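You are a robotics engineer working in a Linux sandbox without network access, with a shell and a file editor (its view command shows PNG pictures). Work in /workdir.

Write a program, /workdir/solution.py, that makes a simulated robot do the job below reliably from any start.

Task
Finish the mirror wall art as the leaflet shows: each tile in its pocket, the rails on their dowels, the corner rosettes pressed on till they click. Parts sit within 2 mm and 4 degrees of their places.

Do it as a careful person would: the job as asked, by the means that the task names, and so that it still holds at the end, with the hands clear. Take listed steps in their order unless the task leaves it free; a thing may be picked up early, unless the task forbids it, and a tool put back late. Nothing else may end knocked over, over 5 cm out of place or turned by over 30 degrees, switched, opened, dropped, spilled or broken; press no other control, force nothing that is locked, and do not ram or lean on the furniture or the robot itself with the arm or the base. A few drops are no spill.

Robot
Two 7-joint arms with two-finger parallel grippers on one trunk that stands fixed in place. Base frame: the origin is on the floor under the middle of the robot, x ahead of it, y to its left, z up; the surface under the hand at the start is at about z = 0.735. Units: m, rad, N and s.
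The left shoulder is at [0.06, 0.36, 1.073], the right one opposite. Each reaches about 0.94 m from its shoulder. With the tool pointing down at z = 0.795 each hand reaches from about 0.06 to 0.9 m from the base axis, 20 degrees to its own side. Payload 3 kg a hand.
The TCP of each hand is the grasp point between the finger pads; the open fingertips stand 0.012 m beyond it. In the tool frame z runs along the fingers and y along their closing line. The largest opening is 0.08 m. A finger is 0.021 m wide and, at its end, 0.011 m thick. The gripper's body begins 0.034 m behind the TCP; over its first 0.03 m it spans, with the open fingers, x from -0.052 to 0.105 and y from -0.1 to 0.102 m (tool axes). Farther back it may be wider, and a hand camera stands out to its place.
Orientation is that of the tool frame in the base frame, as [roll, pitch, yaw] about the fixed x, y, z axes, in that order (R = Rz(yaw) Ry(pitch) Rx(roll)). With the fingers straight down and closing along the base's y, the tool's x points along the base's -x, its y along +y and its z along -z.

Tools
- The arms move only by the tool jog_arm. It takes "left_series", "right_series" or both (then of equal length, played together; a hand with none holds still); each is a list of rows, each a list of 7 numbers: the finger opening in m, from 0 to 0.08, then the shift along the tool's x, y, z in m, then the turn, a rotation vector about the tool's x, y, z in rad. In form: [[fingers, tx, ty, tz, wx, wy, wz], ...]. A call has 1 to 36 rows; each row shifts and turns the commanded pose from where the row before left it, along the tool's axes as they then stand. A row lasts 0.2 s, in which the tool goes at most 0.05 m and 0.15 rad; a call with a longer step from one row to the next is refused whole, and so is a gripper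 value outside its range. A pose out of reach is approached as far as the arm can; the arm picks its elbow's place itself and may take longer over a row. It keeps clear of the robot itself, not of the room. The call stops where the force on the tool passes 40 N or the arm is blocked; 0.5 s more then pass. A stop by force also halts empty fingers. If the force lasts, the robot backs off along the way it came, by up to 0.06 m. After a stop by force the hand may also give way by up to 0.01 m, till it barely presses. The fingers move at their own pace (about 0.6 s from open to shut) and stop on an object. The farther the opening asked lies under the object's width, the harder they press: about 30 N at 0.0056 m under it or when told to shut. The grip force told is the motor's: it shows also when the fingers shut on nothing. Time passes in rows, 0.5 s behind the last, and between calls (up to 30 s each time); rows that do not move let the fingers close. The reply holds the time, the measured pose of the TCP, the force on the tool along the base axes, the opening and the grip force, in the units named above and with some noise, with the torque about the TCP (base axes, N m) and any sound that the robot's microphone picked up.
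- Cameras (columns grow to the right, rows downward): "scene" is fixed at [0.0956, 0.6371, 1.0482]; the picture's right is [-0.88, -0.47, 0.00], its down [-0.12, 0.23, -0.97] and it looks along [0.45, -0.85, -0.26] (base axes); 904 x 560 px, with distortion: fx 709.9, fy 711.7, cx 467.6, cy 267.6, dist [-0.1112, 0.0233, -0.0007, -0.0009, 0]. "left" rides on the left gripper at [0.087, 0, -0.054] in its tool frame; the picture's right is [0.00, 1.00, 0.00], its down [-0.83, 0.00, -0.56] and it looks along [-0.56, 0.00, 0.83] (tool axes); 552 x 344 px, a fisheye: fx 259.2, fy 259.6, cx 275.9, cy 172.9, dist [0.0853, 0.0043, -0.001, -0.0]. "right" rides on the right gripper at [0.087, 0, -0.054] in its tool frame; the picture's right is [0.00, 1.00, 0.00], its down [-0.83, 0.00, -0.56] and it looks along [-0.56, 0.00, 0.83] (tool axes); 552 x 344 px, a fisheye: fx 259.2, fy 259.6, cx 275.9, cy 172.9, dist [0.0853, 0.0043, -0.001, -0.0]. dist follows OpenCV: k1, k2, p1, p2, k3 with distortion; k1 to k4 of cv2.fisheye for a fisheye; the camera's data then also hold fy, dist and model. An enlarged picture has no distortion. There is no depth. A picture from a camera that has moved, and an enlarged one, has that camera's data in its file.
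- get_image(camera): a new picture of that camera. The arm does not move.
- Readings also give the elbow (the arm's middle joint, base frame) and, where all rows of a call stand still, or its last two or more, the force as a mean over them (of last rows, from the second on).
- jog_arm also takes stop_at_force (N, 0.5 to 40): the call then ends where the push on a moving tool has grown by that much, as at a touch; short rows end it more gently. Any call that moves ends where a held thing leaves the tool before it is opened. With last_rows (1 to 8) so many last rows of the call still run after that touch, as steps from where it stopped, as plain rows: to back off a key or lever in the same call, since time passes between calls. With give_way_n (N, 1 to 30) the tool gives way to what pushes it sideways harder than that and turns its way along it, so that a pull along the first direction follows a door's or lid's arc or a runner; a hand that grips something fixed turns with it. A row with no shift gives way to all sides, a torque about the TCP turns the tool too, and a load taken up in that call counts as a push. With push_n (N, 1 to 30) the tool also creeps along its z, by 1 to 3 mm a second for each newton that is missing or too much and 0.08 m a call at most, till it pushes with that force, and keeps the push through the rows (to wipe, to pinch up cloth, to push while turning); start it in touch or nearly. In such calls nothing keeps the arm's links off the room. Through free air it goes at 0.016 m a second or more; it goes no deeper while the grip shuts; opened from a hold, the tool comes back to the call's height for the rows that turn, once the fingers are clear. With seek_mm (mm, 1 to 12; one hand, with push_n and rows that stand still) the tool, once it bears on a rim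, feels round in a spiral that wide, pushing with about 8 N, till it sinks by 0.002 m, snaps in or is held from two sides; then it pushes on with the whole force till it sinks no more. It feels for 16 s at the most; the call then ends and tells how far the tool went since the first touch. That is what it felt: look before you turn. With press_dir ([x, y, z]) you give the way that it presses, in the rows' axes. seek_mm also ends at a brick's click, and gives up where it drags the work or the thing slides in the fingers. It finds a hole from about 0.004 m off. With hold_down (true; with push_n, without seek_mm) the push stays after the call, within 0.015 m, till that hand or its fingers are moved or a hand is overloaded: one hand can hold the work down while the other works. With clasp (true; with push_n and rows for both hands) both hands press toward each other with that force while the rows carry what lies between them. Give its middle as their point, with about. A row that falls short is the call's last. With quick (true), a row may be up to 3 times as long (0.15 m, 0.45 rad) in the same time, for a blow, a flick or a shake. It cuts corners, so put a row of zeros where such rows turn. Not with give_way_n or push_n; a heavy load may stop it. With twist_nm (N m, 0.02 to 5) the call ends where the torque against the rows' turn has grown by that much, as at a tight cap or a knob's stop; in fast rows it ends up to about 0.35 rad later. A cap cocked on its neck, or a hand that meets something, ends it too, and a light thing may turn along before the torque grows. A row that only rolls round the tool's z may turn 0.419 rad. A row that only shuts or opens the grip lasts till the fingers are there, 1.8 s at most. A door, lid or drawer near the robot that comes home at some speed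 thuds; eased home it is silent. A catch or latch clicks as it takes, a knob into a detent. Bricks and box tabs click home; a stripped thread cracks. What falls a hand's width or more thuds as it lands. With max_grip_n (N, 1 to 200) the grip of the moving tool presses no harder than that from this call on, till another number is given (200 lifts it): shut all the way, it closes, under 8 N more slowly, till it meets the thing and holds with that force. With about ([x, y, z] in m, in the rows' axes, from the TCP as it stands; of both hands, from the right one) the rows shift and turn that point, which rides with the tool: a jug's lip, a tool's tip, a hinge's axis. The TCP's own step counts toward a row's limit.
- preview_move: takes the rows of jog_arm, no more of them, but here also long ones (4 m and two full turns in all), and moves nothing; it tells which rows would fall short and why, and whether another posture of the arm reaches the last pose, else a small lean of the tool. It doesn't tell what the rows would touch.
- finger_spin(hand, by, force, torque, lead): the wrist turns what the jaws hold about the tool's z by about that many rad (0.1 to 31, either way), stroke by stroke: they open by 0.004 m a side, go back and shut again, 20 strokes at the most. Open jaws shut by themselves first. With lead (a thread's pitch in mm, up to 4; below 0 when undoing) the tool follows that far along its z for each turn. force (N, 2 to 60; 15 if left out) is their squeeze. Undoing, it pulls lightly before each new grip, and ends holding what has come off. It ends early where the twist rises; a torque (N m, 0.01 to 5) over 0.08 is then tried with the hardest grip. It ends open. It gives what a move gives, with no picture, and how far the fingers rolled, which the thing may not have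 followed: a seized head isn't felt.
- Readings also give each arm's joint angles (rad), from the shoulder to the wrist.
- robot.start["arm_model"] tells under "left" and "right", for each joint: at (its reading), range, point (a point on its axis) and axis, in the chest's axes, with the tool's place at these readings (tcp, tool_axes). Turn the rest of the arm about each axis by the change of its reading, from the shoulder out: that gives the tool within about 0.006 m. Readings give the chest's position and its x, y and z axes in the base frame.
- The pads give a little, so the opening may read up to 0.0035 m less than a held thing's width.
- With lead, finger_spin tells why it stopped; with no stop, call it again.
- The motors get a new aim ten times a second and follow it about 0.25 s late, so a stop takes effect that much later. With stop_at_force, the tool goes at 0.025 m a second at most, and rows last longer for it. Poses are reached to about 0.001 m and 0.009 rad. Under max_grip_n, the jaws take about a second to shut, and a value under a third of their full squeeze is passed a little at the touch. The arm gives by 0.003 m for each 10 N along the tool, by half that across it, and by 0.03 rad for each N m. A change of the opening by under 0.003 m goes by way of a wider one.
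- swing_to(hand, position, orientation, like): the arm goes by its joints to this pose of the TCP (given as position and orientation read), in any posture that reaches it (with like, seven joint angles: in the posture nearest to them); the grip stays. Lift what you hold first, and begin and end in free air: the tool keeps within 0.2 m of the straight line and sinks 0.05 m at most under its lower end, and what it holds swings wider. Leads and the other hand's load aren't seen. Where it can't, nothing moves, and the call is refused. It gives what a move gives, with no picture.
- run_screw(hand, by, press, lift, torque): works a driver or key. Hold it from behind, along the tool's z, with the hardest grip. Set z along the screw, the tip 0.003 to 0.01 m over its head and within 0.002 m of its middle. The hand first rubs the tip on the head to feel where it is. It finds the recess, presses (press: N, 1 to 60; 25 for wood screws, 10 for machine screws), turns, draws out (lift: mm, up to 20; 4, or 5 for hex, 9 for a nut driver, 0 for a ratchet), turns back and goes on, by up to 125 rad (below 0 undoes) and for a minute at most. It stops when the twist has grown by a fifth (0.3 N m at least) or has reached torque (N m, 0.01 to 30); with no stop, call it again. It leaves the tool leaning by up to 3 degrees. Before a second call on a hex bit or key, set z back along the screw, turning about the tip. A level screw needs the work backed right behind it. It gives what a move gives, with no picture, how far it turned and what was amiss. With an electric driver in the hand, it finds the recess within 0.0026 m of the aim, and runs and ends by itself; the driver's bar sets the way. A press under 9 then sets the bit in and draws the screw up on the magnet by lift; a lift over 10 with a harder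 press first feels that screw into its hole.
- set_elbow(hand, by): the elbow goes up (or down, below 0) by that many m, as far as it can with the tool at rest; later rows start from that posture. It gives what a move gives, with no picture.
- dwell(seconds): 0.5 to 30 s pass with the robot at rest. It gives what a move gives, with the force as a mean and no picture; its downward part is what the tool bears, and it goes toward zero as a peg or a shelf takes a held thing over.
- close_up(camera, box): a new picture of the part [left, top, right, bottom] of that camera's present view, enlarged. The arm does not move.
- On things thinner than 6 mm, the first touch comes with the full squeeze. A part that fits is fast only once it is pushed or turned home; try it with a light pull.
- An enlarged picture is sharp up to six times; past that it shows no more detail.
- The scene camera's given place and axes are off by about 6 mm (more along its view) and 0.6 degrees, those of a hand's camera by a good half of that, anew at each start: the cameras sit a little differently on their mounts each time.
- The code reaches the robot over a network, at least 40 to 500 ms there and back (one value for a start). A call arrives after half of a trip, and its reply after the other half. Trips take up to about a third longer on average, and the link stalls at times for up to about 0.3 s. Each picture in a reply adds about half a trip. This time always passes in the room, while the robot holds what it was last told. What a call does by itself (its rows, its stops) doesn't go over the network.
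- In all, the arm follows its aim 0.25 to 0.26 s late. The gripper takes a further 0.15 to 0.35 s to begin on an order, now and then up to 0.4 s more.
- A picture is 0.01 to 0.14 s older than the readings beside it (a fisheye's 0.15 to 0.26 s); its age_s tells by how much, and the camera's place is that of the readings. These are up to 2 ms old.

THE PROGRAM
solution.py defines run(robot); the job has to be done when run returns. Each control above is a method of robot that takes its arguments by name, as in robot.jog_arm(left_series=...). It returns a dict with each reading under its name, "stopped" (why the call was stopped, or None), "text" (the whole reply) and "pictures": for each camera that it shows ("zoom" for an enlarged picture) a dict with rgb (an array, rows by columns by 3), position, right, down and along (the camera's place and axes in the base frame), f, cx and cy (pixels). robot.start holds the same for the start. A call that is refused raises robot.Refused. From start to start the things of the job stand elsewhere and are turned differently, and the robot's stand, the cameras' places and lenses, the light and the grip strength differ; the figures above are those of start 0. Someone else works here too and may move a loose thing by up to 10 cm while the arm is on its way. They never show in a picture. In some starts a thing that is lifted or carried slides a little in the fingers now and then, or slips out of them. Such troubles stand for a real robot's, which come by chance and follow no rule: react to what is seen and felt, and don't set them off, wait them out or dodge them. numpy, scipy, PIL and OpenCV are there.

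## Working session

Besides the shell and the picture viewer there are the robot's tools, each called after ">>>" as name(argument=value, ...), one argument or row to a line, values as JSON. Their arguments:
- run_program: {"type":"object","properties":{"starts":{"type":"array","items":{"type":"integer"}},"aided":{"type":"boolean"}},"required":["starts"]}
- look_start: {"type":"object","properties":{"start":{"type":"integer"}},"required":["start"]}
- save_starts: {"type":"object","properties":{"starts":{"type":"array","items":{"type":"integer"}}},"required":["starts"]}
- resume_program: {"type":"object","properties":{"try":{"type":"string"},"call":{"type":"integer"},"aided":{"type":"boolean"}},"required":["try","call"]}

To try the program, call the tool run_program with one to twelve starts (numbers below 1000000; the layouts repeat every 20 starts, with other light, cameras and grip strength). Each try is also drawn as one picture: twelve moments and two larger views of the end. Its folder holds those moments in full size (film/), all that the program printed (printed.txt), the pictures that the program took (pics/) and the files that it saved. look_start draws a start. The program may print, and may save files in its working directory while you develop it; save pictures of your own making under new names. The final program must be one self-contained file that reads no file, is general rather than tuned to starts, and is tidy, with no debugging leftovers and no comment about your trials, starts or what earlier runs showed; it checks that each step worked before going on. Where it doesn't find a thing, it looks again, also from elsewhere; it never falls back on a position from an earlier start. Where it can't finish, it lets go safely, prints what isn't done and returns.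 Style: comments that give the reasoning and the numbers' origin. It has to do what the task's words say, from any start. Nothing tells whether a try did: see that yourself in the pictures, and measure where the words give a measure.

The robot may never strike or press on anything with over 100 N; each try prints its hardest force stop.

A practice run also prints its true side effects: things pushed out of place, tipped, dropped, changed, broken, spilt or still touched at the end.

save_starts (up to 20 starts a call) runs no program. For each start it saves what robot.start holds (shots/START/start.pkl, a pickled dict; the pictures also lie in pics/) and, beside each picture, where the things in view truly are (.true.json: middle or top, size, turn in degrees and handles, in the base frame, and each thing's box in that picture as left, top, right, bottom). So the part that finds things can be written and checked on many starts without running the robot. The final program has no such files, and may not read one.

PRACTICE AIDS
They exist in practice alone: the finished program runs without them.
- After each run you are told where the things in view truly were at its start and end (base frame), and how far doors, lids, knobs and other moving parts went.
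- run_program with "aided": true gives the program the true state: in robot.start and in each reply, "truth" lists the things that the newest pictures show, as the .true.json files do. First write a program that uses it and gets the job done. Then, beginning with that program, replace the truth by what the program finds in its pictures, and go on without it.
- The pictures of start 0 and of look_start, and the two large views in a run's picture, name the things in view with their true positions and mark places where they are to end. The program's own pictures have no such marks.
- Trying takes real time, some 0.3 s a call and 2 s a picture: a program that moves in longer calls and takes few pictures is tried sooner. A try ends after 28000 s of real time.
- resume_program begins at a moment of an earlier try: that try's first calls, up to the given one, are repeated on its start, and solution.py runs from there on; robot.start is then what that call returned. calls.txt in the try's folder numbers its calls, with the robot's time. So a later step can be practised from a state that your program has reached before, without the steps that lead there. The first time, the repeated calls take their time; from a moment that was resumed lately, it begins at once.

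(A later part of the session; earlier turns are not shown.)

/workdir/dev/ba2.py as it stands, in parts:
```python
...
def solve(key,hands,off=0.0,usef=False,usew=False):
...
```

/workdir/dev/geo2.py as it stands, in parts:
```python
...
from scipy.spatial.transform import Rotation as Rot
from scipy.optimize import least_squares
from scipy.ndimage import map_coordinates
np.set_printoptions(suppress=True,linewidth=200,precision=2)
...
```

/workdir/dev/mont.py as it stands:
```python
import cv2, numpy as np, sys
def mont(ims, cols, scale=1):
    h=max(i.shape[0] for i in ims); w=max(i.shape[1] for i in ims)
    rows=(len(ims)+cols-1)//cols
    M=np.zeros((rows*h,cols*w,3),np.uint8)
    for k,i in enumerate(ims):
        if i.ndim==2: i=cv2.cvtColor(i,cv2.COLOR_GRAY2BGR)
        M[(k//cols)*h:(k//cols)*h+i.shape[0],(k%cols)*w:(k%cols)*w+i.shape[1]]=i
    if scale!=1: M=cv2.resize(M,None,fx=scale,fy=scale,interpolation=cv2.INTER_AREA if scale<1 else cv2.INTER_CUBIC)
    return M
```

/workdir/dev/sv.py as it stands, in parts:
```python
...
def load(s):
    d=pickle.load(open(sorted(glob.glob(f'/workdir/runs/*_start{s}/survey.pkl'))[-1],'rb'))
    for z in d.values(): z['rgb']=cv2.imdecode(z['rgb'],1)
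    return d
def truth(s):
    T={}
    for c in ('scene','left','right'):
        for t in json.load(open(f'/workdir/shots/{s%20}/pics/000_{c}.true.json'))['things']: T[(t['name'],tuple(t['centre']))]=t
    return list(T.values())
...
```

View /workdir/dev/t.png

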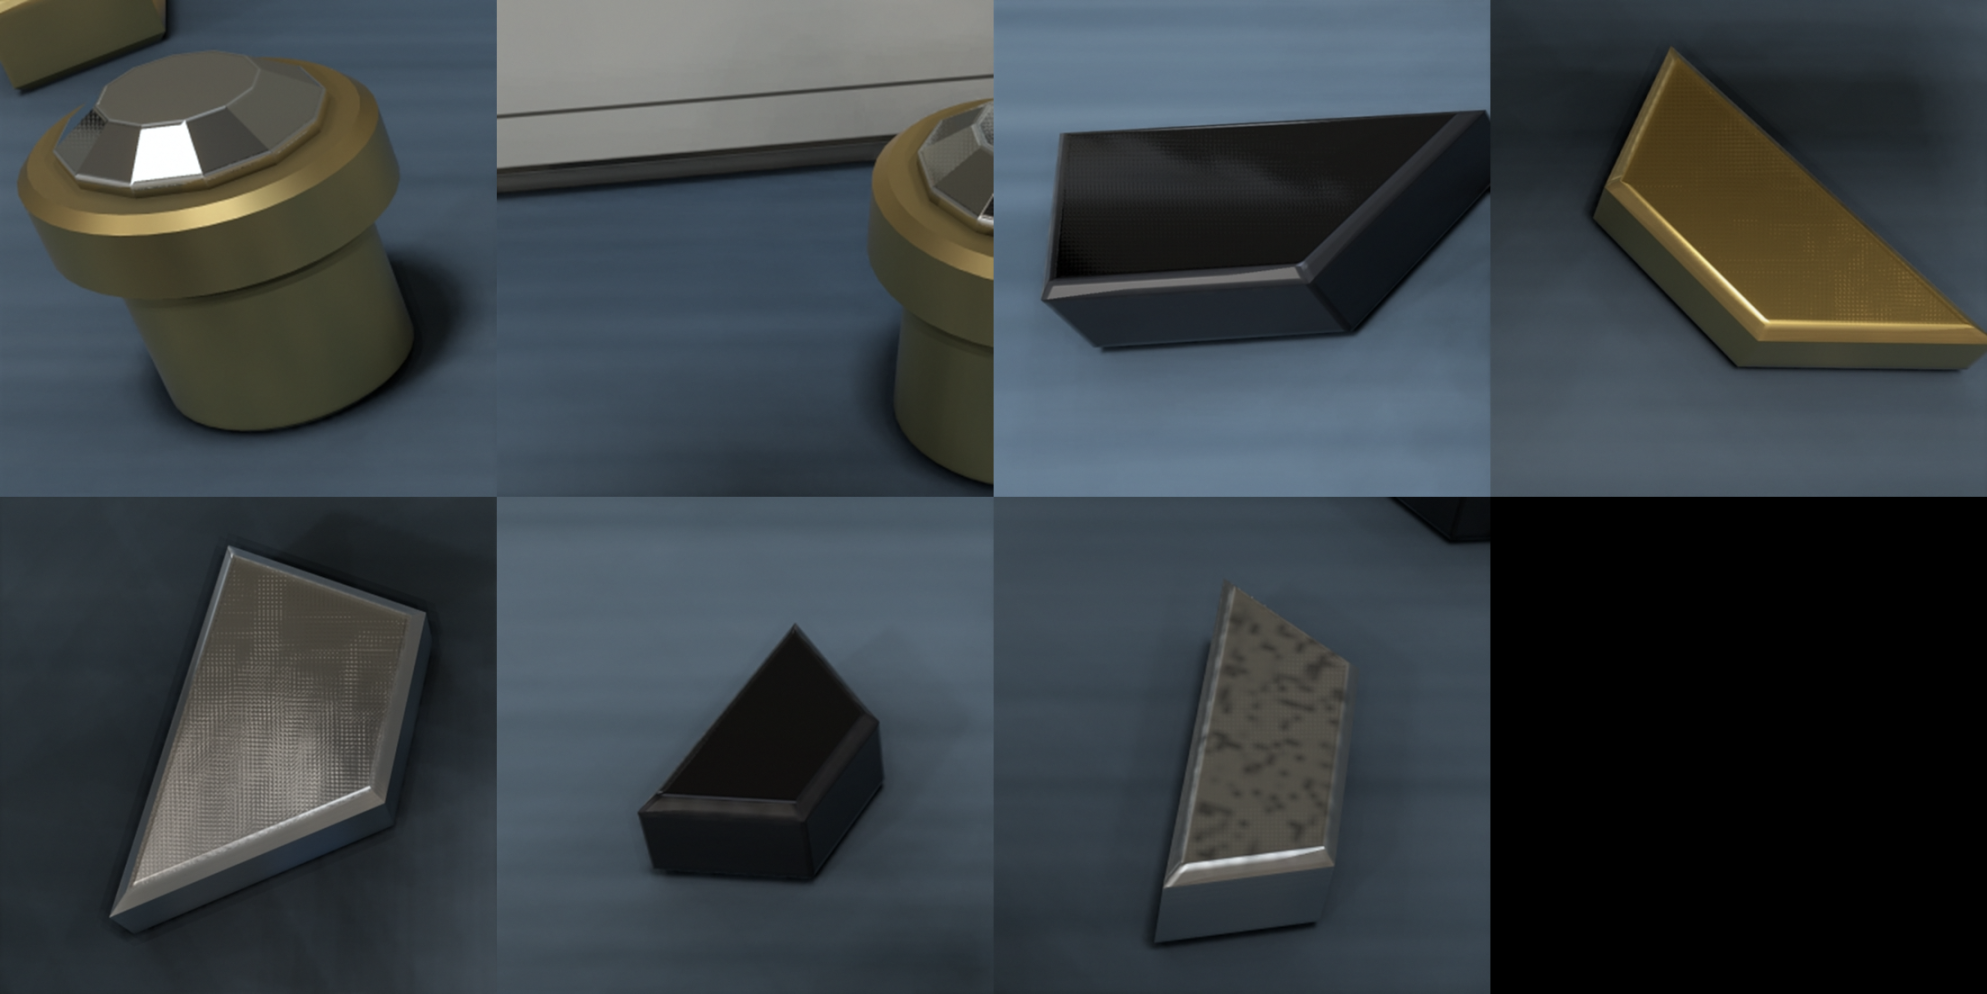

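```bash
mkdir -p /workdir/src && cd /workdir/src && cat > a_geom.py <<'E'
import itertools

import cv2
import numpy as np
from scipy import ndimage
from scipy.spatial import ConvexHull
from scipy.spatial.transform import Rotation

MM = 0.001
TABLE = 0.735                      # height of the table top, from the robot's description
UP = np.array([0.0, 0.0, 1.0])


# ---------------------------------------------------------------- geometry

def frame(position=(0, 0, 0), axes=np.eye(3)):
    """A pose as a 4 x 4 matrix."""
    pose = np.eye(4)
    pose[:3, :3], pose[:3, 3] = axes, position
    return pose


def turn(vector):
    return Rotation.from_rotvec(vector).as_matrix()


def turn_of(axes):
    return Rotation.from_matrix(axes[:3, :3]).as_rotvec()


def nudge(six):
    """The pose that shifts by the first three numbers and turns by the last three."""
    return frame(six[:3], turn(six[3:6]))


def inverse(pose):
    return frame(-pose[:3, :3].T @ pose[:3, 3], pose[:3, :3].T)


def carry(pose, points):
    return np.asarray(points) @ pose[:3, :3].T + pose[:3, 3]


def flat(x, y, yaw=0.0, z=TABLE):
    """The pose of a thing that stands upright."""
    return frame((x, y, z), turn(UP * yaw))


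def yaw_of(pose):
    return np.arctan2(pose[1, 0], pose[0, 0])


def shifted(pose, by):
    return frame(pose[:3, 3] + by, pose[:3, :3])


def wrap(angle):
    return (angle + np.pi) % (2 * np.pi) - np.pi


def heading(angle):
    return np.array([np.cos(angle), np.sin(angle), 0.0])


def apart(a, b):
    """Distance between two points, seen from above."""
    return float(np.hypot(a[0] - b[0], a[1] - b[1]))


def ring(outline, z):
    return np.c_[outline, np.full(len(outline), z)]


def rectangle(half_x, half_y):
    return np.array([[-half_x, -half_y], [half_x, -half_y], [half_x, half_y], [-half_x, half_y]])


def circle(radius, count=24):
    angles = np.arange(count) * 2 * np.pi / count
    return radius * np.c_[np.cos(angles), np.sin(angles)]


def inset(outline, by):
    """A counter-clockwise convex outline with each side moved inward."""
    ahead = np.roll(outline, -1, 0) - outline
    after = ahead[:, ::-1] * [-1, 1] / np.linalg.norm(ahead, axis=1)[:, None]
    before = np.roll(after, 1, 0)
    return outline + by * (before + after) / (1 + (before * after).sum(1))[:, None]


def sides(points):
    return list(zip(points, np.roll(points, -1, 0)))


def chop(lines, length):
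    """Cuts lines into short pieces; the picture is asked about each piece on its own."""
    pieces = []
    for a, b in lines:
        points = np.linspace(a, b, max(1, round(np.linalg.norm(b - a) / length)) + 1)
        pieces += zip(points[:-1], points[1:])
    return np.array(pieces)


class Solid:
    """A convex body, kept as its corners and its planes (outward normal, offset)."""

    def __init__(self, corners, planes=None):
        self.corners = np.asarray(corners, float)
        self.planes = np.unique(ConvexHull(self.corners).equations.round(7), axis=0) if planes is None else planes

    def at(self, pose):
        return Solid(carry(pose, self.corners), self.planes @ inverse(pose))

    def heights(self, points):
        return points @ self.planes[:, :3].T + self.planes[:, 3]

    def gap(self, other):
        """A distance that the two bodies keep at the least; below 0 they may overlap."""
        return max(self.heights(other.corners).min(0).max(), other.heights(self.corners).min(0).max())

    def hides(self, eye, points, skin=0.15 * MM):
        """Which of the points the body covers. The skin keeps its own front edges in sight."""
        start, end = self.heights(points) + skin, self.heights(eye) + skin
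        share = start / np.where(start == end, 1e-12, start - end)
        enters = np.where(start > 0, np.where(end < 0, share, np.inf), 0).max(1)
        leaves = np.where(end > 0, np.where(start < 0, share, -np.inf), 1).min(1)
        return enters < leaves


def block(xs, ys, zs):
    return Solid(np.array(list(itertools.product(xs, ys, zs))))

E
cat > b_kit.py <<'E'

# ---------------------------------------------------------------- the kit
# All measures of the kit, in mm, are taken from calibrated close-ups of its parts. The panel's
# frame has its origin under the panel's middle, x along its length and z up, as the leaflet draws it.

BASE, FACE = (149, 109, 8), (125, 85, 21)          # half length, half width, height
POCKET_FLOOR, PLAY = 16, 0.6                       # the play is on each side of a tile
ROW_TURN = np.radians(12)
# Leaflet step, colour, the row's offset and width, then the pocket's middle along the row,
# its length at half width, and the slant of its two ends in degrees.
TILES = [
    (2, "silver", 0, 30, -76.45, 40.6, 25, -25),
    (2, "gold", 0, 30, -26.06, 51.7, -25, 11),
    (2, "silver", 0, 30, 24.05, 39.6, 11, -31),
    (2, "black", 0, 30, 72.4, 48.65, -31, 18),
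    (3, "gold", 42, 20, -73.05, 37.7, -27, 31),
    (3, "black", 42, 20, -34.05, 31.7, 31, -21.5),
    (3, "silver", 42, 20, 10.0, 47.65, -22, 35),
    (4, "black", -43, 24, -15.0, 45.8, -30, 18.5),
    (4, "silver", -43, 24, 28.6, 32.6, 18.5, 40),
    (4, "gold", -43, 24, 71.55, 44.8, 40, -22),
]
TILE_RINGS = [(0, 0), (0, 12), (2, 14)]            # inset and height: foot, shoulder, top of the bevel
RAIL_RINGS = [(0, 0), (0, 19), (3, 22)]
RAIL_WIDTH, LONG_RAIL, SHORT_RAIL = 18, 243, 163
STUD = (136, 96)                                   # the rails' dowels stand on the lines between the studs
ROSETTE_STEM = [(13, 0), (13, 24)]                 # radius and height
ROSETTE_CAP = [(18, 24), (18, 32), (16, 34)]
ROSETTE_GEM = [(13, 35), (7.5, 38)]


class Model:
    """A thing's shape: the edges that a picture can show, and the solids that it fills."""

    def __init__(self, lines, solids, piece):
        self.edges, self.solids = chop(lines, piece * MM), solids


class Shape(Model):
    """One sort of part, with its origin under its middle and x along its length."""

    def __init__(self, kind, name, colour, width, layers, period, piece):
        layers = [[points * MM for points in rings] for rings in layers]
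        lines = [line for rings in layers for points in rings for line in sides(points)]
        if kind != "rosette":
            lines += zip(layers[0][0], layers[0][1])
        super().__init__(lines, [Solid(np.vstack(rings)) for rings in layers], piece)
        self.kind, self.name, self.colour, self.width = kind, name, colour, width * MM
        self.period = period                       # the turn after which it looks the same, 0 if round
        self.corners = np.vstack([solid.corners for solid in self.solids])
        self.height = self.corners[:, 2].max()
        self.radius = np.hypot(*self.corners[:, :2].T).max()


def prism(outline, rings):
    return [[ring(inset(outline, by), z) for by, z in rings]]


def build_kit():
    """The panel's model and its seats in the leaflet's order, each as (step, shape, pose on the panel)."""
    seats, lines = [], []
    for step, colour, offset, width, middle, length, left, right in TILES:
        half, slants = width / 2 + PLAY, np.tan(np.radians([left, right]))
        pocket = np.array([[-length / 2 - half * slants[0], -half], [length / 2 - half * slants[1], -half],
                           [length / 2 + half * slants[1], half], [-length / 2 + half * slants[0], half]])
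        outline = inset(pocket, PLAY)
        name = f"{colour} tile {np.ptp(outline[:, 0]):.0f} x {width}"
        seat = flat(0, 0, ROW_TURN, 0) @ flat(middle * MM, offset * MM, 0, POCKET_FLOOR * MM)
        seats.append((step, Shape("tile", name, colour, width, prism(outline, TILE_RINGS), 2 * np.pi, 3.5), seat))
        lines += sides(carry(seat, ring(pocket, FACE[2] - POCKET_FLOOR) * MM))
    for name, length, (x, y), yaw in (("long rail", LONG_RAIL, (0, STUD[1]), 0),
                                      ("short rail", SHORT_RAIL, (STUD[0], 0), np.pi / 2)):
        rings = prism(rectangle(length / 2, RAIL_WIDTH / 2), RAIL_RINGS)
        rail = Shape("rail", name, "gold", RAIL_WIDTH, rings, np.pi, 5)
        seats += [(5, rail, flat(side * x * MM, side * y * MM, yaw, BASE[2] * MM)) for side in (1, -1)]
    layers = [[ring(circle(r), z) for r, z in rings] for rings in (ROSETTE_STEM, ROSETTE_CAP, ROSETTE_GEM)]
    rosette = Shape("rosette", "rosette", "gold", 2 * ROSETTE_CAP[0][0], layers, 0, 5)
    seats += [(6, rosette, flat(x * MM, y * MM, 0, BASE[2] * MM)) for x, y in rectangle(*STUD)]
    slabs = [[ring(rectangle(x, y), z) * MM for z in (0, top)] for x, y, top in (BASE, FACE)]
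    lines += sides(slabs[1][1]) + sides(slabs[0][1]) + sides(slabs[0][0])
    return Model(lines, [Solid(np.vstack(rings)) for rings in slabs], 7), seats


PANEL, SEATS = build_kit()
SHAPES = list(dict.fromkeys(shape for _, shape, _ in SEATS))

E
cat > c_vision.py <<'E'

# ---------------------------------------------------------------- pictures

# A hand camera's place and axes (right, down, along) in the tool's frame, as the robot gives them.
MOUNT = frame((0.0868, 0, -0.054), np.array([[0, 1, 0], [-0.8269, 0, -0.5624], [-0.5624, 0, 0.8269]]).T)
MOUNT[:3, :3] = turn(turn_of(MOUNT))


def finger_solids(opening, margin=0.0):
    """The two fingers in the tool's frame: 21 mm wide, 11 mm thick at the tip, thicker toward the hand."""
    levels = [(12 * MM + margin, 11 * MM), (-25 * MM, 21 * MM), (-34 * MM, 24 * MM)]
    return [Solid([(x * (10.5 * MM + margin), side * y, z) for x in (-1, 1) for z, thick in levels
                   for y in (opening / 2 - margin, opening / 2 + thick + margin)]) for side in (-1, 1)]


class View:
    """An enlarged picture (it has no distortion) with the pose of the tool that took it."""

    def __init__(self, picture, tool, mount, opening):
        self.rgb = np.asarray(picture["rgb"], np.float32)
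        # The root evens out the contrast between the black tiles and the glare of the mirrors.
        self.tone = cv2.GaussianBlur(16 * np.sqrt(self.rgb + 4), (0, 0), 0.7)
        self.f = picture["f"]
        self.centre = np.array([picture["cx"], picture["cy"]]) - 0.5
        self.tool, self.mount, self.opening = tool, mount, opening

    @property
    def camera(self):
        return self.tool @ self.mount

    def pixels(self, seen):
        """Pixels of points that are given in the camera's frame."""
        return self.centre + self.f * seen[..., :2] / np.maximum(seen[..., 2:], 0.01)

    def project(self, points):
        return self.pixels(carry(inverse(self.camera), points))

    def inside(self, pixels, border=0):
        return ((pixels >= border) & (pixels <= np.array(self.rgb.shape[1::-1]) - 1 - border)).all(-1)

    def on_level(self, pixels, z):
        """Where the rays through these pixels meet the height z."""
        rays = (np.asarray(pixels, float) - self.centre) / self.f
        rays = np.concatenate([rays, np.ones_like(rays[..., :1])], -1) @ self.camera[:3, :3].T
        return self.camera[:3, 3] + rays * (z - self.camera[2, 3]) / np.minimum(rays[..., 2:], -1e-3)

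    def fingers(self):
        return [solid.at(self.tool) for solid in finger_solids(self.opening, 1.5 * MM)]

    def open_edges(self, model, pose, covers=()):
        """The model's edges that are in the picture and neither behind itself nor behind the covers."""
        middles = carry(pose, model.edges.mean(1))
        ends = self.project(carry(pose, model.edges))
        seen = self.inside(ends, 4).all(1) & (np.linalg.norm(ends[:, 1] - ends[:, 0], axis=1) > 1.5)
        for solid in [solid.at(pose) for solid in model.solids] + list(covers):
            seen &= ~solid.hides(self.camera[:3, 3], middles)
        return model.edges[seen]

    def slopes(self, ends, reach):
        """How steeply the colour changes across short lines, every half pixel up to reach to either side."""
        along = ends[:, 1] - ends[:, 0]
        across = along[:, ::-1] * [-1, 1] / np.linalg.norm(along, axis=1)[:, None]
        offsets = np.arange(-2 * reach - 1, 2 * reach + 2) / 2
        spots = ends[:, None, 0] + along[:, None] * np.linspace(0.1, 0.9, 7)[:, None]
        spots = (spots[:, :, None] + across[:, None, None] * offsets[:, None]).astype(np.float32)
        tones = cv2.remap(self.tone, spots.reshape(-1, len(offsets), 2), None, cv2.INTER_LINEAR,
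                          borderMode=cv2.BORDER_REPLICATE).reshape(len(ends), 7, -1, 3).mean(1)
        return np.linalg.norm(tones[:, 2:] - tones[:, :-2], axis=2), across


def strength(slope):
    """Between 0 and 1, so that one glaring edge counts no more than one that is just clear."""
    return slope ** 2 / (slope ** 2 + 3.0 ** 2)


def fit_edges(sights, spread, span):
    """Finds the numbers that lay a model's edges on the edges in one or more pictures.

    A sight is (view, edges, place), and place(numbers) is the model's pose in that camera's frame.
    The numbers start at 0 and are expected within spread. A grid search as wide as span comes first,
    because the two lines of a bevel would trap a plain descent. Returns the numbers and the match:
    the share of the edges that the pictures confirm.
    """
    spread, span = np.asarray(spread, float), np.asarray(span, float)
    numbers = np.zeros(len(spread))
    sights = [sight for sight in sights if len(sight[1])]
    if sum(len(edges) for _, edges, _ in sights) < 8:
        return numbers, 0.0

    def measure(reach):
        slopes, gains = [], []
        for view, edges, place in sights:
            ends = view.pixels(carry(place(numbers), edges))
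            slope, across = view.slopes(ends, reach)
            moved = [view.pixels(carry(place(numbers + step), edges)) for step in 1e-5 * np.eye(len(numbers))]
            slopes.append(slope)
            gains.append(np.einsum("kec,ec->ek", (np.array(moved) - ends).mean(2) / 1e-5, across))
        slope = np.vstack(slopes)
        left, middle, right = slope[:, :-2], slope[:, 1:-1], slope[:, 2:]
        bend = np.minimum(left - 2 * middle + right, -1e-6)
        where = (np.arange(1, 4 * reach) - 2 * reach + np.clip((left - right) / (2 * bend), -0.5, 0.5)) / 2
        # A weak ripple beside a strong edge is that edge's fringe.
        beside = ndimage.maximum_filter1d(middle, 9, axis=1)
        peaks = np.where((middle >= left) & (middle > right), strength(middle) * np.sqrt(middle / (beside + 1e-6)), 0)
        return peaks, where, np.vstack(gains)

    def nearest(peaks, where, expected, width):
        votes = peaks * np.exp(-0.5 * ((where - expected[:, None]) / width) ** 2)
        best = np.arange(len(votes)), votes.argmax(1)
        return where[best], votes[best]

    searched = np.flatnonzero(span)
    while len(searched):
        pixels = np.abs(measure(2)[2][:, searched]) * span[searched]
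        reach = int(min(pixels.sum(1).max(), 150)) + 4
        peaks, _, gain = measure(reach)
        # At most 10 steps to each side; the peaks are widened to the length of a step.
        step = max(1.2, np.percentile(pixels, 80, axis=0).max() / 10)
        counts = np.ceil(np.percentile(pixels, 80, axis=0) / step).astype(int).clip(1)
        grid = np.array(list(itertools.product(*[np.arange(-n, n + 1) / n for n in counts]))) * span[searched]
        wide = ndimage.gaussian_filter1d(ndimage.maximum_filter1d(peaks, 2 * int(step) + 1, axis=1), step, axis=1)
        columns = np.rint(2 * gain[:, searched] @ grid.T).astype(int) + 2 * reach - 1
        scores = np.take_along_axis(wide, columns.clip(0, wide.shape[1] - 1), 1).mean(0)
        numbers[searched] += grid[scores.argmax()]
        if step < 2:
            break
        span[searched] *= 2.0 / counts.clip(4)
    for widths in ((2.5, 2.0, 1.5), (1.2, 1.0, 1.0, 1.0)):
        peaks, where, gain = measure(8)
        change = np.zeros(len(numbers))
        for width in widths:
            offset, weight = nearest(peaks, where, gain @ change, width)
            normal = gain.T @ (gain * weight[:, None]) + np.diag(spread ** -2)
            change = np.linalg.solve(normal, gain.T @ (offset * weight) - numbers / spread ** 2)
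        numbers += change
    return numbers, float(nearest(peaks, where, gain @ change, 1.2)[1].mean())


def fit_pose(views, model, pose, spread, span, covers=()):
    """Corrects a thing's pose; spread and span are shifts and turns along the thing's own axes."""
    def sight(view):
        start = inverse(view.camera) @ pose
        return view, view.open_edges(model, pose, covers(view) if covers else view.fingers()), \
            lambda numbers: start @ nudge(numbers)

    numbers, match = fit_edges([sight(view) for view in views], spread, span)
    return pose @ nudge(numbers), match


def on_table(shift, yaw, rest=0.0):
    """Six numbers for a thing that can only slide and turn on the table."""
    return np.array([shift, shift, rest, rest, rest, yaw])


def calibrate(views, panel):
    """Fits the camera's true mount, and the panel's pose, to views of the panel from several sides."""
    mount = views[0].mount
    for span in (2 * MM, 0):
        def sight(view, mount=mount, panel=panel):
            before = inverse(view.tool @ mount)
            return view, view.open_edges(PANEL, panel, view.fingers()), \
                lambda numbers: inverse(nudge(numbers[6:])) @ before @ panel @ nudge(numbers)

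        # The first pass starts from the panel's pose as each picture alone has it.
        spread = np.r_[on_table(0.01, 0.05, 1e-5), [4 * MM] * 3, [0.01] * 3]
        spread[2] = 1 * MM
        numbers, match = fit_edges([sight(view) for view in views], spread, np.zeros(12))
        panel, mount = panel @ nudge(numbers), mount @ nudge(numbers[6:])
        for view in views:
            view.mount = mount
    return mount, panel, match

E
cat > /workdir/dev/lib.py <<'E'
import glob,os,sys,pickle
_src=''.join(open(f).read() for f in sorted(glob.glob('/workdir/src/[a-y]_*.py')))
open('/workdir/dev/_lib.py','w').write(_src)
from _lib import *
import sv
from mont import mont
def mk(z,mount=None):
    cam=frame(z['position'],turn(turn_of(np.c_[z['right'],z['down'],z['along']])))
    return View(z,cam@inverse(MOUNT),MOUNT.copy() if mount is None else mount,0.08)
def draw(view,items,scale=1):
    im=cv2.resize(view.rgb[:,:,::-1].astype(np.uint8),None,fx=scale,fy=scale,interpolation=cv2.INTER_CUBIC)
    for model,pose,*c in items:
        for e in (view.project(carry(pose,view.open_edges(model,pose)))+.5)*scale-.5:
            a,b=e[0]*.7+e[1]*.3,e[0]*.3+e[1]*.7
            cv2.line(im,tuple(np.rint(a*16).astype(int)),tuple(np.rint(b*16).astype(int)),c[0] if c else (0,0,255),1,cv2.LINE_AA,4)
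    return im[::-1,::-1].copy()
STARTS=[0,1,3,8,22,24,25,26,27,29,31,32,33,34,35,36]
E
cd /workdir/dev && python3 - <<'E'
from lib import *
import time
print([s.name for s in SHAPES],len(PANEL.edges))
ims=[]
for s in STARTS:
    d=sv.load(s); t=[t for t in sv.truth(s) if 'panel' in t['name']][0]
    V=[mk(d[f'c{k}']) for k in range(4)]
    t0=time.time(); out=[]
    for flip in (0,np.pi):
        P=flat(*t['centre'][:2],np.radians(t['yaw'])+flip)
        r=[fit_pose([v],PANEL,P,[.01,.01,.005,.01,.01,.05],on_table(.01,.03)) for v in V]
        out.append([round(m,2) for _,m in r])
    print(s,t['centre'],t['yaw'],out,round(time.time()-t0,1))
E
```

```text
['silver tile 53 x 30', 'gold tile 60 x 30', 'silver tile 50 x 30', 'black tile 61 x 30', 'gold tile 47 x 20', 'black tile 40 x 20', 'silver tile 57 x 20', 'black tile 55 x 24', 'silver tile 45 x 24', 'gold tile 58 x 24', 'long rail', 'short rail', 'rosette'] 624
0 [0.496, -0.216, 0.745] 87.0 [[0.54, 0.59, 0.54, 0.5], [0.54, 0.57, 0.51, 0.51]] 1.0
1 [0.415, -0.267, 0.745] -93.0 [[0.94, 0.93, 0.87, 0.94], [0.73, 0.74, 0.68, 0.74]] 0.7
3 [0.528, -0.231, 0.745] 86.0 [[0.67, 0.94, 0.9, 0.95], [0.55, 0.72, 0.63, 0.73]] 0.7
8 [0.555, -0.289, 0.745] -88.0 [[0.96, 0.96, 0.93, 0.96], [0.74, 0.76, 0.76, 0.75]] 0.6
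22 [0.52, -0.246, 0.745] -91.0 [[0.7, 0.76, 0.65, 0.7], [0.58, 0.59, 0.56, 0.67]] 0.7
24 [0.355, -0.243, 0.745] -87.0 [[0.95, 0.93, 0.91, 0.94], [0.73, 0.74, 0.72, 0.74]] 0.7
25 [0.525, -0.23, 0.745] -90.0 [[0.96, 0.97, 0.62, 0.97], [0.75, 0.72, 0.58, 0.75]] 0.6
26 [0.34, -0.18, 0.745] -91.0 [[0.52, 0.49, 0.6, 0.53], [0.5, 0.44, 0.6, 0.52]] 0.7
27 [0.425, -0.227, 0.745] -84.0 [[0.53, 0.53, 0.52, 0.52], [0.48, 0.57, 0.5, 0.51]] 0.7
29 [0.436, -0.238, 0.745] -90.0 [[0.97, 0.98, 0.95, 0.97], [0.75, 0.64, 0.77, 0.76]] 0.8
31 [0.362, -0.19, 0.745] -88.0 [[0.97, 0.96, 0.94, 0.96], [0.75, 0.76, 0.74, 0.76]] 0.6
32 [0.345, -0.18, 0.745] -88.0 [[0.72, 0.97, 0.66, 0.53], [0.54, 0.56, 0.56, 0.56]] 0.7
33 [0.351, -0.175, 0.745] -90.0 [[0.95, 0.95, 0.92, 0.96], [0.73, 0.75, 0.73, 0.75]] 0.6
34 [0.375, -0.18, 0.745] -90.0 [[0.96, 0.96, 0.92, 0.96], [0.73, 0.7, 0.6, 0.75]] 0.8
35 [0.411, -0.207, 0.745] -91.0 [[0.96, 0.96, 0.91, 0.95], [0.75, 0.76, 0.74, 0.76]] 0.8
36 [0.466, -0.294, 0.745] -92.0 [[0.57, 0.55, 0.59, 0.58], [0.5, 0.54, 0.49, 0.57]] 0.8
```

```bash
cd /workdir/dev && python3 - <<'E'
from lib import *
import time
ims=[]
for s in STARTS:
    d=sv.load(s); t=[t for t in sv.truth(s) if 'panel' in t['name']][0]
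    V=[mk(d[f'c{k}']) for k in range(4)]
    t0=time.time(); out=[]
    P=flat(*t['centre'][:2],np.radians(t['yaw']))
    r=[fit_pose([v],PANEL,P,[.01,.01,.005,.01,.01,.05],[.01,.01,.006,0,0,.03]) for v in V]
    print(s,[(round(m,2),np.round((p-P)[:3,3]*1e3,1).tolist()) for p,m in r],round(time.time()-t0,1))
    if s in (0,26,27): ims+=[draw(v,[(PANEL,p)]) for v,(p,m) in zip(V,r)]
cv2.imwrite('t.png',mont(ims,4,.8))
E
```

```text
0 [(0.96, [2.4, 0.1, 5.4]), (0.96, [0.2, -0.0, 6.0]), (0.94, [0.1, -0.6, 6.0]), (0.96, [-0.0, -2.0, 5.7])] 1.3
1 [(0.94, [-3.2, 0.2, -0.8]), (0.93, [-1.0, -1.9, -1.9]), (0.87, [-1.9, -0.0, -2.1]), (0.94, [0.0, 2.0, -1.3])] 1.2
3 [(0.94, [-2.2, -3.5, 3.4]), (0.94, [2.9, -4.4, 1.6]), (0.9, [-2.8, -2.9, 1.9]), (0.95, [-1.4, 2.4, 3.1])] 1.4
8 [(0.96, [2.6, 4.4, -1.0]), (0.96, [-3.9, 3.0, 0.2]), (0.93, [3.6, 4.1, -0.1]), (0.96, [4.7, -2.5, -0.9])] 1.4
22 [(0.97, [0.3, 1.8, -3.6]), (0.98, [-1.2, 1.8, -3.1]), (0.94, [2.0, 1.7, -3.2]), (0.97, [1.8, 0.7, -3.5])] 1.4
24 [(0.95, [4.4, 0.2, -2.5]), (0.93, [-0.4, 4.8, -0.3]), (0.91, [5.3, 0.2, -0.6]), (0.94, [0.4, -4.7, -2.3])] 1.5
25 [(0.96, [-0.8, 1.0, 2.7]), (0.97, [-0.4, -1.1, 2.3]), (0.95, [-1.2, 1.0, 2.1]), (0.97, [0.5, 1.3, 2.6])] 1.4
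26 [(0.52, [1.5, -0.2, -0.8]), (0.55, [8.0, 7.0, 5.4]), (0.62, [-0.6, 0.0, 4.5]), (0.59, [-3.3, -6.4, 7.0])] 1.6
27 [(0.96, [-2.5, 1.3, 7.9]), (0.96, [-1.4, -5.6, 5.9]), (0.92, [-5.4, 1.7, 5.9]), (0.95, [1.6, 3.1, 7.6])] 1.5
29 [(0.97, [2.3, 0.1, -3.7]), (0.98, [0.0, 4.6, -2.2]), (0.95, [3.8, 0.2, -2.3]), (0.97, [-0.4, -2.4, -3.5])] 1.3
31 [(0.97, [-2.6, 2.0, 1.2]), (0.96, [-2.4, -2.4, 0.2]), (0.94, [-2.6, 2.6, -0.1]), (0.96, [2.1, 2.9, 1.3])] 1.3
32 [(0.97, [-1.8, -3.2, 4.6]), (0.97, [3.0, -3.5, 3.7]), (0.97, [-2.5, -3.2, 3.5]), (0.98, [-2.9, 1.5, 4.5])] 1.5
33 [(0.95, [-1.2, -3.5, -1.2]), (0.95, [3.0, 0.4, -1.0]), (0.92, [0.3, -3.6, -1.2]), (0.96, [-4.3, 0.3, -1.2])] 1.2
34 [(0.96, [3.6, -0.6, 0.7]), (0.96, [1.6, 2.9, 2.2]), (0.92, [2.9, -0.6, 2.0]), (0.96, [-0.6, -2.6, 0.9])] 1.3
35 [(0.96, [0.4, 2.3, -1.5]), (0.95, [-2.7, 1.1, -0.9]), (0.91, [1.8, 2.2, -0.9]), (0.95, [2.8, -1.2, -1.5])] 1.5
36 [(0.92, [3.2, -1.7, 5.5]), (0.97, [1.8, 0.6, 6.2]), (0.95, [0.7, -1.7, 5.9]), (0.97, [-1.7, -2.5, 5.9])] 1.4
```

```bash
cd /workdir/src && python3 - <<'E'
s=open('c_vision.py').read()
i=s.index('def fit_edges(')
s=s[:i]+'''def fit_pose(view, model, pose, spread, span=(), covers=None):
    """Corrects a thing's pose till its edges lie on those in the picture.

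    spread tells how far off the pose may be, as shifts and turns along the thing's own axes.
    A grid search as wide as span comes first, because the two lines of a bevel would trap a plain
    descent. Returns the pose and the match: the share of the edges that the picture confirms.
    """
    edges = view.open_edges(model, pose, view.fingers() if covers is None else covers)
    if len(edges) < 8:
        return pose, 0.0
    start, numbers = inverse(view.camera) @ pose, np.zeros(6)

    def measure(edges, reach):
        """The picture's edges near each piece: their weight, their offset, and how the piece moves."""
        ends, *moved = [view.pixels(carry(start @ nudge(numbers + step), edges))
                        for step in 1e-5 * np.eye(7, 6, -1)]
        slope, across = view.slopes(ends, reach)
        left, middle, right = slope[:, :-2], slope[:, 1:-1], slope[:, 2:]
        bend = np.minimum(left - 2 * middle + right, -1e-6)
        where = (np.arange(1, 4 * reach) - 2 * reach + np.clip((left - right) / (2 * bend), -0.5, 0.5)) / 2
        # A weak ripple beside a strong edge is only that edge's fringe.
        fringe = np.sqrt(middle / (ndimage.maximum_filter1d(middle, 9, axis=1) + 1e-6))
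        peaks = np.where((middle >= left) & (middle > right), strength(middle, model.faint) * fringe, 0)
        return peaks, where, np.einsum("kec,ec->ek", (np.array(moved) - ends).mean(2) / 1e-5, across)

    def nearest(peaks, where, expected, width):
        votes = peaks * np.exp(-0.5 * ((where - expected[:, None]) / width) ** 2)
        best = np.arange(len(votes)), votes.argmax(1)
        return where[best], votes[best]

    searched, few = np.flatnonzero(span), edges[::1 + len(edges) // 200]
    span = np.array(span, float)[searched]
    while len(searched):
        pixels = np.abs(measure(few, 1)[2][:, searched]) * span
        reach, typical = int(min(pixels.sum(1).max(), 150)) + 4, np.percentile(pixels, 80, axis=0) + 1e-6
        step = 1.2
        while np.prod(2 * np.ceil(typical / step) + 1) > 20000:
            step *= 1.2
        counts = np.ceil(typical / step).astype(int)
        grid = np.stack(np.meshgrid(*[np.linspace(-1, 1, 2 * n + 1) for n in counts]), -1).reshape(-1, len(span)) * span
        peaks, _, gain = measure(few, reach)
        wide = ndimage.gaussian_filter1d(ndimage.maximum_filter1d(peaks, 2 * int(step) + 1, axis=1), step, axis=1)
        columns = np.rint(2 * gain[:, searched] @ grid.T).astype(int) + 2 * reach - 1
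        numbers[searched] += grid[np.take_along_axis(wide, columns.clip(0, wide.shape[1] - 1), 1).sum(0).argmax()]
        if step < 1.8:
            break
        span *= 2.0 / counts.clip(4)
    stiffness = np.maximum(spread, 1e-6) ** -2.0
    for widths in ((2.5, 2.0, 1.5), (1.2, 1.0, 1.0, 1.0)):
        peaks, where, gain = measure(edges, 8)
        change = np.zeros(6)
        for width in widths:
            offset, weight = nearest(peaks, where, gain @ change, width)
            change = np.linalg.solve(gain.T @ (gain * weight[:, None]) + np.diag(stiffness),
                                     gain.T @ (offset * weight) - numbers * stiffness)
        numbers += change
    return pose @ nudge(numbers), float(nearest(peaks, where, gain @ change, 1.2)[1].mean())


def sliding(shift, yaw, lift=0.0, tilt=0.0):
    """The six numbers of spread or span for a thing that stands upright."""
    return np.array([shift, shift, lift, tilt, tilt, yaw])


def calibrate(sightings):
    """The camera's true mount and the panel's pose, from the panel's poses as single views have them."""
    mount, panel = sightings[0][0].mount, sightings[0][1]
    marks = PANEL.edges[::12, 0]

    def unpack(numbers):
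        return mount @ nudge(numbers[:6]), flat(*numbers[6:])

    def errors(numbers):
        true_mount, true_panel = unpack(numbers)
        wrong = [numbers[:3] / (4 * MM), numbers[3:6] / 0.01, [(numbers[9] - TABLE) / (1 * MM)]]
        for view, pose in sightings:
            seen = view.project(carry(pose, marks))
            predicted = view.pixels(carry(inverse(view.tool @ true_mount) @ true_panel, marks))
            wrong.append((predicted - seen)[view.inside(seen)].ravel())
        return np.concatenate(wrong)

    result = least_squares(errors, np.r_[np.zeros(6), panel[:2, 3], yaw_of(panel), TABLE], x_scale=MM)
    return *unpack(result.x), float(np.sqrt(np.mean(result.fun[7:] ** 2)))

'''
s=s.replace('def strength(slope):','def strength(slope, faint):').replace('3.0 ** 2)','faint ** 2)')
open('c_vision.py','w').write(s)
s=open('b_kit.py').read()
s=s.replace('''    def __init__(self, lines, solids, piece):
        self.edges, self.solids = chop(lines, piece * MM), solids
''','''    def __init__(self, lines, solids, piece, faint=3.0):
        self.edges, self.solids = chop(lines, piece * MM), solids
        self.faint = faint                         # the slope of colour, per pixel, that counts as half an edge
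''').replace("for rings in slabs], 7), seats","for rings in slabs], 7, faint=7.0), seats")
open('b_kit.py','w').write(s)
s=open('a_geom.py').read()
s=s.replace("from scipy.spatial import ConvexHull","from scipy.optimize import least_squares\nfrom scipy.spatial import ConvexHull")
open('a_geom.py','w').write(s)
E
cd /workdir/dev && cat > cal.py <<'E'
from lib import *
import time
ims=[];CAL={}
for s in STARTS:
    d=sv.load(s); t=[t for t in sv.truth(s) if 'panel' in t['name']][0]
    V=[mk(d[f'c{k}']) for k in range(4)]
    t0=time.time(); out=[]
    P=flat(*t['centre'][:2],np.radians(t['yaw']))
    r=[fit_pose(v,PANEL,P,sliding(.01,.05,.01,.02),sliding(.015,.03,.012)) for v in V]
    mount,panel,res=calibrate([(v,p) for v,(p,m) in zip(V,r)])
    CAL[s]=mount,panel
    e=inverse(MOUNT)@mount
    print(s,[round(m,2) for p,m in r],'res',round(res,2),'panel',np.round((panel-P)[:3,3]*1e3,2),round(np.degrees(wrap(yaw_of(panel)-yaw_of(P))),2),'mount',np.round(e[:3,3]*1e3,1),np.round(turn_of(e)*1e3,1),round(time.time()-t0,1))
pickle.dump(CAL,open('cal.pkl','wb'))
E
python3 cal.py
```

```text
0 [0.91, 0.93, 0.89, 0.92] res 0.14 panel [ 0.   -0.2   1.23] -0.62 mount [ 1.7 -1.5  4.2] [ 3.4 -6.2 10.9] 0.5
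1 [0.88, 0.89, 0.81, 0.89] res 0.11 panel [-0.5  -0.41  1.04] 0.01 mount [ 0.1  2.2 -1.9] [-2.  -2.2  0.9] 0.4
3 [0.9, 0.9, 0.86, 0.9] res 0.18 panel [ 0.79 -0.86  0.99] 0.39 mount [0.5 2.4 2.4] [-1.6  6.5  0. ] 0.3
8 [0.91, 0.92, 0.86, 0.91] res 0.13 panel [ 0.39 -0.05  0.98] -0.02 mount [-4.  -2.6 -2.3] [-1.3 -1.1  4.9] 0.4
22 [0.93, 0.95, 0.89, 0.93] res 0.29 panel [0.48 0.45 0.68] 0.02 mount [-1.2  1.1 -4.1] [ 1.8 -0.8 -1.2] 0.4
24 [0.89, 0.89, 0.85, 0.88] res 0.15 panel [ 0.05 -0.23  0.43] 0.23 mount [-1.1 -3.9 -3.3] [0.9 2.4 5.7] 0.4
25 [0.92, 0.94, 0.91, 0.93] res 0.17 panel [0.02 0.45 0.92] 0.05 mount [-0.9  0.4  1.8] [-1.   1.2  2.4] 0.3
26 [0.89, 0.95, 0.89, 0.94] res 0.1 panel [0.38 0.51 0.26] -0.48 mount [ 3.9 -3.2 10.3] [ 4.4  3.6 -2.9] 0.4
27 [0.93, 0.93, 0.87, 0.91] res 0.16 panel [ 0.09 -0.17  0.74] 0.47 mount [-3.1  2.8  7.3] [2.  5.3 1.5] 0.4
29 [0.93, 0.95, 0.89, 0.93] res 0.14 panel [-0.21  0.48  0.35] 0.36 mount [-0.1 -2.4 -4.2] [-0.5  1.1 -1.5] 0.3
31 [0.94, 0.92, 0.89, 0.91] res 0.18 panel [-0.09  0.15  0.73] 0.62 mount [-3.7  2.5  0.7] [-0.2  5.7 -4.3] 0.4
32 [0.94, 0.94, 0.94, 0.95] res 0.18 panel [ 0.08 -0.41  1.17] 0.01 mount [ 3.  -0.3  3.4] [-6.4 -0.4  1.7] 0.4
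33 [0.9, 0.92, 0.87, 0.91] res 0.13 panel [-0.57  0.01  0.99] 0.07 mount [ 3.7 -0.9 -2.2] [-5.3 -0.5  3.4] 0.4
34 [0.91, 0.92, 0.86, 0.91] res 0.13 panel [0.51 0.46 0.33] -0.15 mount [ 1.  -2.3  0.3] [2.6 0.3 1.5] 0.4
35 [0.91, 0.92, 0.85, 0.91] res 0.15 panel [ 0.05 -0.49  1.03] -0.21 mount [-2.7 -1.8 -2.6] [-5.  -0.2  3. ] 0.4
36 [0.87, 0.94, 0.9, 0.93] res 0.16 panel [ 0.07 -0.    0.75] 0.5 mount [ 1.9 -1.9  4.6] [ 4.6 -0.5 -4.2] 0.4
```

```bash
cd /workdir/dev && cat > res.py <<'E'
from lib import *
def line_res(v,pose,a,b,covers,piece=0.004,faint=5,reach=3):
    m=Model([(a,b)],covers,piece*1e3); e=v.open_edges(m,pose,v.fingers())
    if len(e)<2: return None
    ends=v.project(carry(pose,e)); sl,ac=v.slopes(ends,reach); k=sl[:,1:-1].argmax(1)+1; i=np.arange(len(k))
    l,c,r=sl[i,k-1],sl[i,k],sl[i,k+1]; ok=(c>faint)&(c>=l)&(c>=r)
    if ok.sum()<2: return None
    off=(k-2*reach+(l-r)/(2*np.minimum(l-2*c+r,-1e-6)))/2
    d=(b-a)/np.linalg.norm(b-a); out=np.array([d[1],-d[0],0])
    g=[((v.project(carry(pose,e+w*1e-3))-ends).mean(1)*ac).sum(1)[ok].mean() for w in (out,UP)]
    return np.median(off[ok]),g
if __name__=='__main__':
    CAL=pickle.load(open('cal.pkl','rb'))
    lines=[]
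    for k,(step,sh,seat) in enumerate(SEATS[:10]):
        lines+=[(f'{sh.name} {j}',*l) for j,l in enumerate(sides(carry(seat,ring(inset(sh.solids[0].corners[:4,:2],-PLAY*MM),5*MM))))]
    for n,(x,y,z) in (('face',FACE),('base',BASE),('foot',(*BASE[:2],0))):
        lines+=[(f'{n} {j}',*l) for j,l in enumerate(sides(ring(rectangle(x,y),z)*MM))]
    R={l[0]:[] for l in lines}
    for s in STARTS:
        d=sv.load(s); mount,panel=CAL[s]
        for k in range(4):
            v=mk(d[f'c{k}'],mount)
            for n,a,b in lines:
                r=line_res(v,panel,a,b,PANEL.solids)
                if r: R[n].append([r[0],*r[1]])
    for n,r in R.items():
        r=np.array(r)
        if len(r)<5: continue
        near=r[:,1]*r[:,2]
        x=np.linalg.lstsq(r[:,1:],r[:,0],rcond=None)[0]
        print(n,len(r),'out',round(np.median(r[:,0]/r[:,1]),2),'| out,up',x.round(2),'rms px',round(np.std(r[:,0]-r[:,1:]@x),2))
E
python3 res.py
```

```text
silver tile 53 x 30 0 64 out 0.06 | out,up [0.06 0.06] rms px 0.19
silver tile 53 x 30 1 64 out -0.14 | out,up [-0.12 -0.02] rms px 0.19
silver tile 53 x 30 2 64 out -0.0 | out,up [ 0.02 -0.19] rms px 0.2
silver tile 53 x 30 3 64 out -0.22 | out,up [-0.09 -0.33] rms px 0.22
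gold tile 60 x 30 0 64 out -0.03 | out,up [-0.01  0.1 ] rms px 0.18
gold tile 60 x 30 1 64 out -0.14 | out,up [-0.13 -0.01] rms px 0.22
gold tile 60 x 30 2 64 out -0.03 | out,up [-0.01 -0.17] rms px 0.17
gold tile 60 x 30 3 64 out -0.26 | out,up [-0.25 -0.21] rms px 0.25
silver tile 50 x 30 0 64 out 0.01 | out,up [0.02 0.05] rms px 0.17
silver tile 50 x 30 1 64 out -0.24 | out,up [-0.18 -0.26] rms px 0.22
silver tile 50 x 30 2 64 out -0.05 | out,up [-0.03 -0.09] rms px 0.16
silver tile 50 x 30 3 64 out -0.11 | out,up [-0.1  -0.21] rms px 0.18
black tile 61 x 30 0 64 out -0.02 | out,up [-0.01 -0.04] rms px 0.21
black tile 61 x 30 1 64 out -0.21 | out,up [-0.13 -0.31] rms px 0.25
black tile 61 x 30 2 64 out -0.1 | out,up [-0.08 -0.14] rms px 0.21
black tile 61 x 30 3 64 out -0.14 | out,up [-0.15 -0.03] rms px 0.2
gold tile 47 x 20 0 64 out 0.06 | out,up [0.07 0.01] rms px 0.14
gold tile 47 x 20 1 64 out 0.0 | out,up [0.03 0.07] rms px 0.16
gold tile 47 x 20 2 64 out -0.1 | out,up [-0.03 -0.26] rms px 0.2
gold tile 47 x 20 3 64 out -0.24 | out,up [-0.18 -0.34] rms px 0.22
black tile 40 x 20 0 64 out 0.08 | out,up [0.08 0.02] rms px 0.14
black tile 40 x 20 1 64 out -0.18 | out,up [-0.13 -0.01] rms px 0.2
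black tile 40 x 20 2 64 out -0.09 | out,up [-0.04 -0.2 ] rms px 0.17
black tile 40 x 20 3 64 out -0.26 | out,up [-0.16 -0.36] rms px 0.22
silver tile 57 x 20 0 64 out 0.06 | out,up [0.06 0.02] rms px 0.15
silver tile 57 x 20 1 64 out -0.07 | out,up [-0.06 -0.03] rms px 0.2
silver tile 57 x 20 2 64 out -0.09 | out,up [-0.01 -0.29] rms px 0.17
silver tile 57 x 20 3 64 out -0.17 | out,up [-0.17 -0.23] rms px 0.21
black tile 55 x 24 0 64 out -0.01 | out,up [-0.01 -0.09] rms px 0.2
black tile 55 x 24 1 64 out -0.28 | out,up [-0.27 -0.1 ] rms px 0.21
black tile 55 x 24 2 64 out 0.09 | out,up [ 0.09 -0.17] rms px 0.18
black tile 55 x 24 3 64 out -0.21 | out,up [-0.18 -0.25] rms px 0.21
silver tile 45 x 24 0 64 out -0.08 | out,up [-0.07 -0.03] rms px 0.21
silver tile 45 x 24 1 64 out -0.2 | out,up [-0.16 -0.2 ] rms px 0.26
silver tile 45 x 24 2 64 out -0.01 | out,up [-0.   -0.07] rms px 0.18
silver tile 45 x 24 3 64 out -0.07 | out,up [-0.08 -0.15] rms px 0.19
gold tile 58 x 24 0 64 out -0.11 | out,up [-0.1  -0.08] rms px 0.23
gold tile 58 x 24 1 64 out -0.44 | out,up [-0.32 -0.38] rms px 0.25
gold tile 58 x 24 2 64 out 0.01 | out,up [ 0.01 -0.12] rms px 0.2
gold tile 58 x 24 3 64 out 0.01 | out,up [ 0.   -0.08] rms px 0.18
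face 0 64 out 0.08 | out,up [0.08 0.12] rms px 0.34
face 1 64 out 0.08 | out,up [ 0.07 -0.03] rms px 0.22
face 2 64 out 0.08 | out,up [0.05 0.11] rms px 0.19
face 3 64 out 0.07 | out,up [-0.02  0.16] rms px 0.18
base 0 64 out 0.0 | out,up [-0.13  0.38] rms px 0.27
base 1 45 out 0.0 | out,up [ 0.04 -0.02] rms px 0.28
base 2 64 out 0.0 | out,up [-0.02  0.06] rms px 0.19
base 3 45 out 0.02 | out,up [-0.08  0.13] rms px 0.22
foot 0 7 out -0.08 | out,up [-0.06 -3.02] rms px 0.15
```

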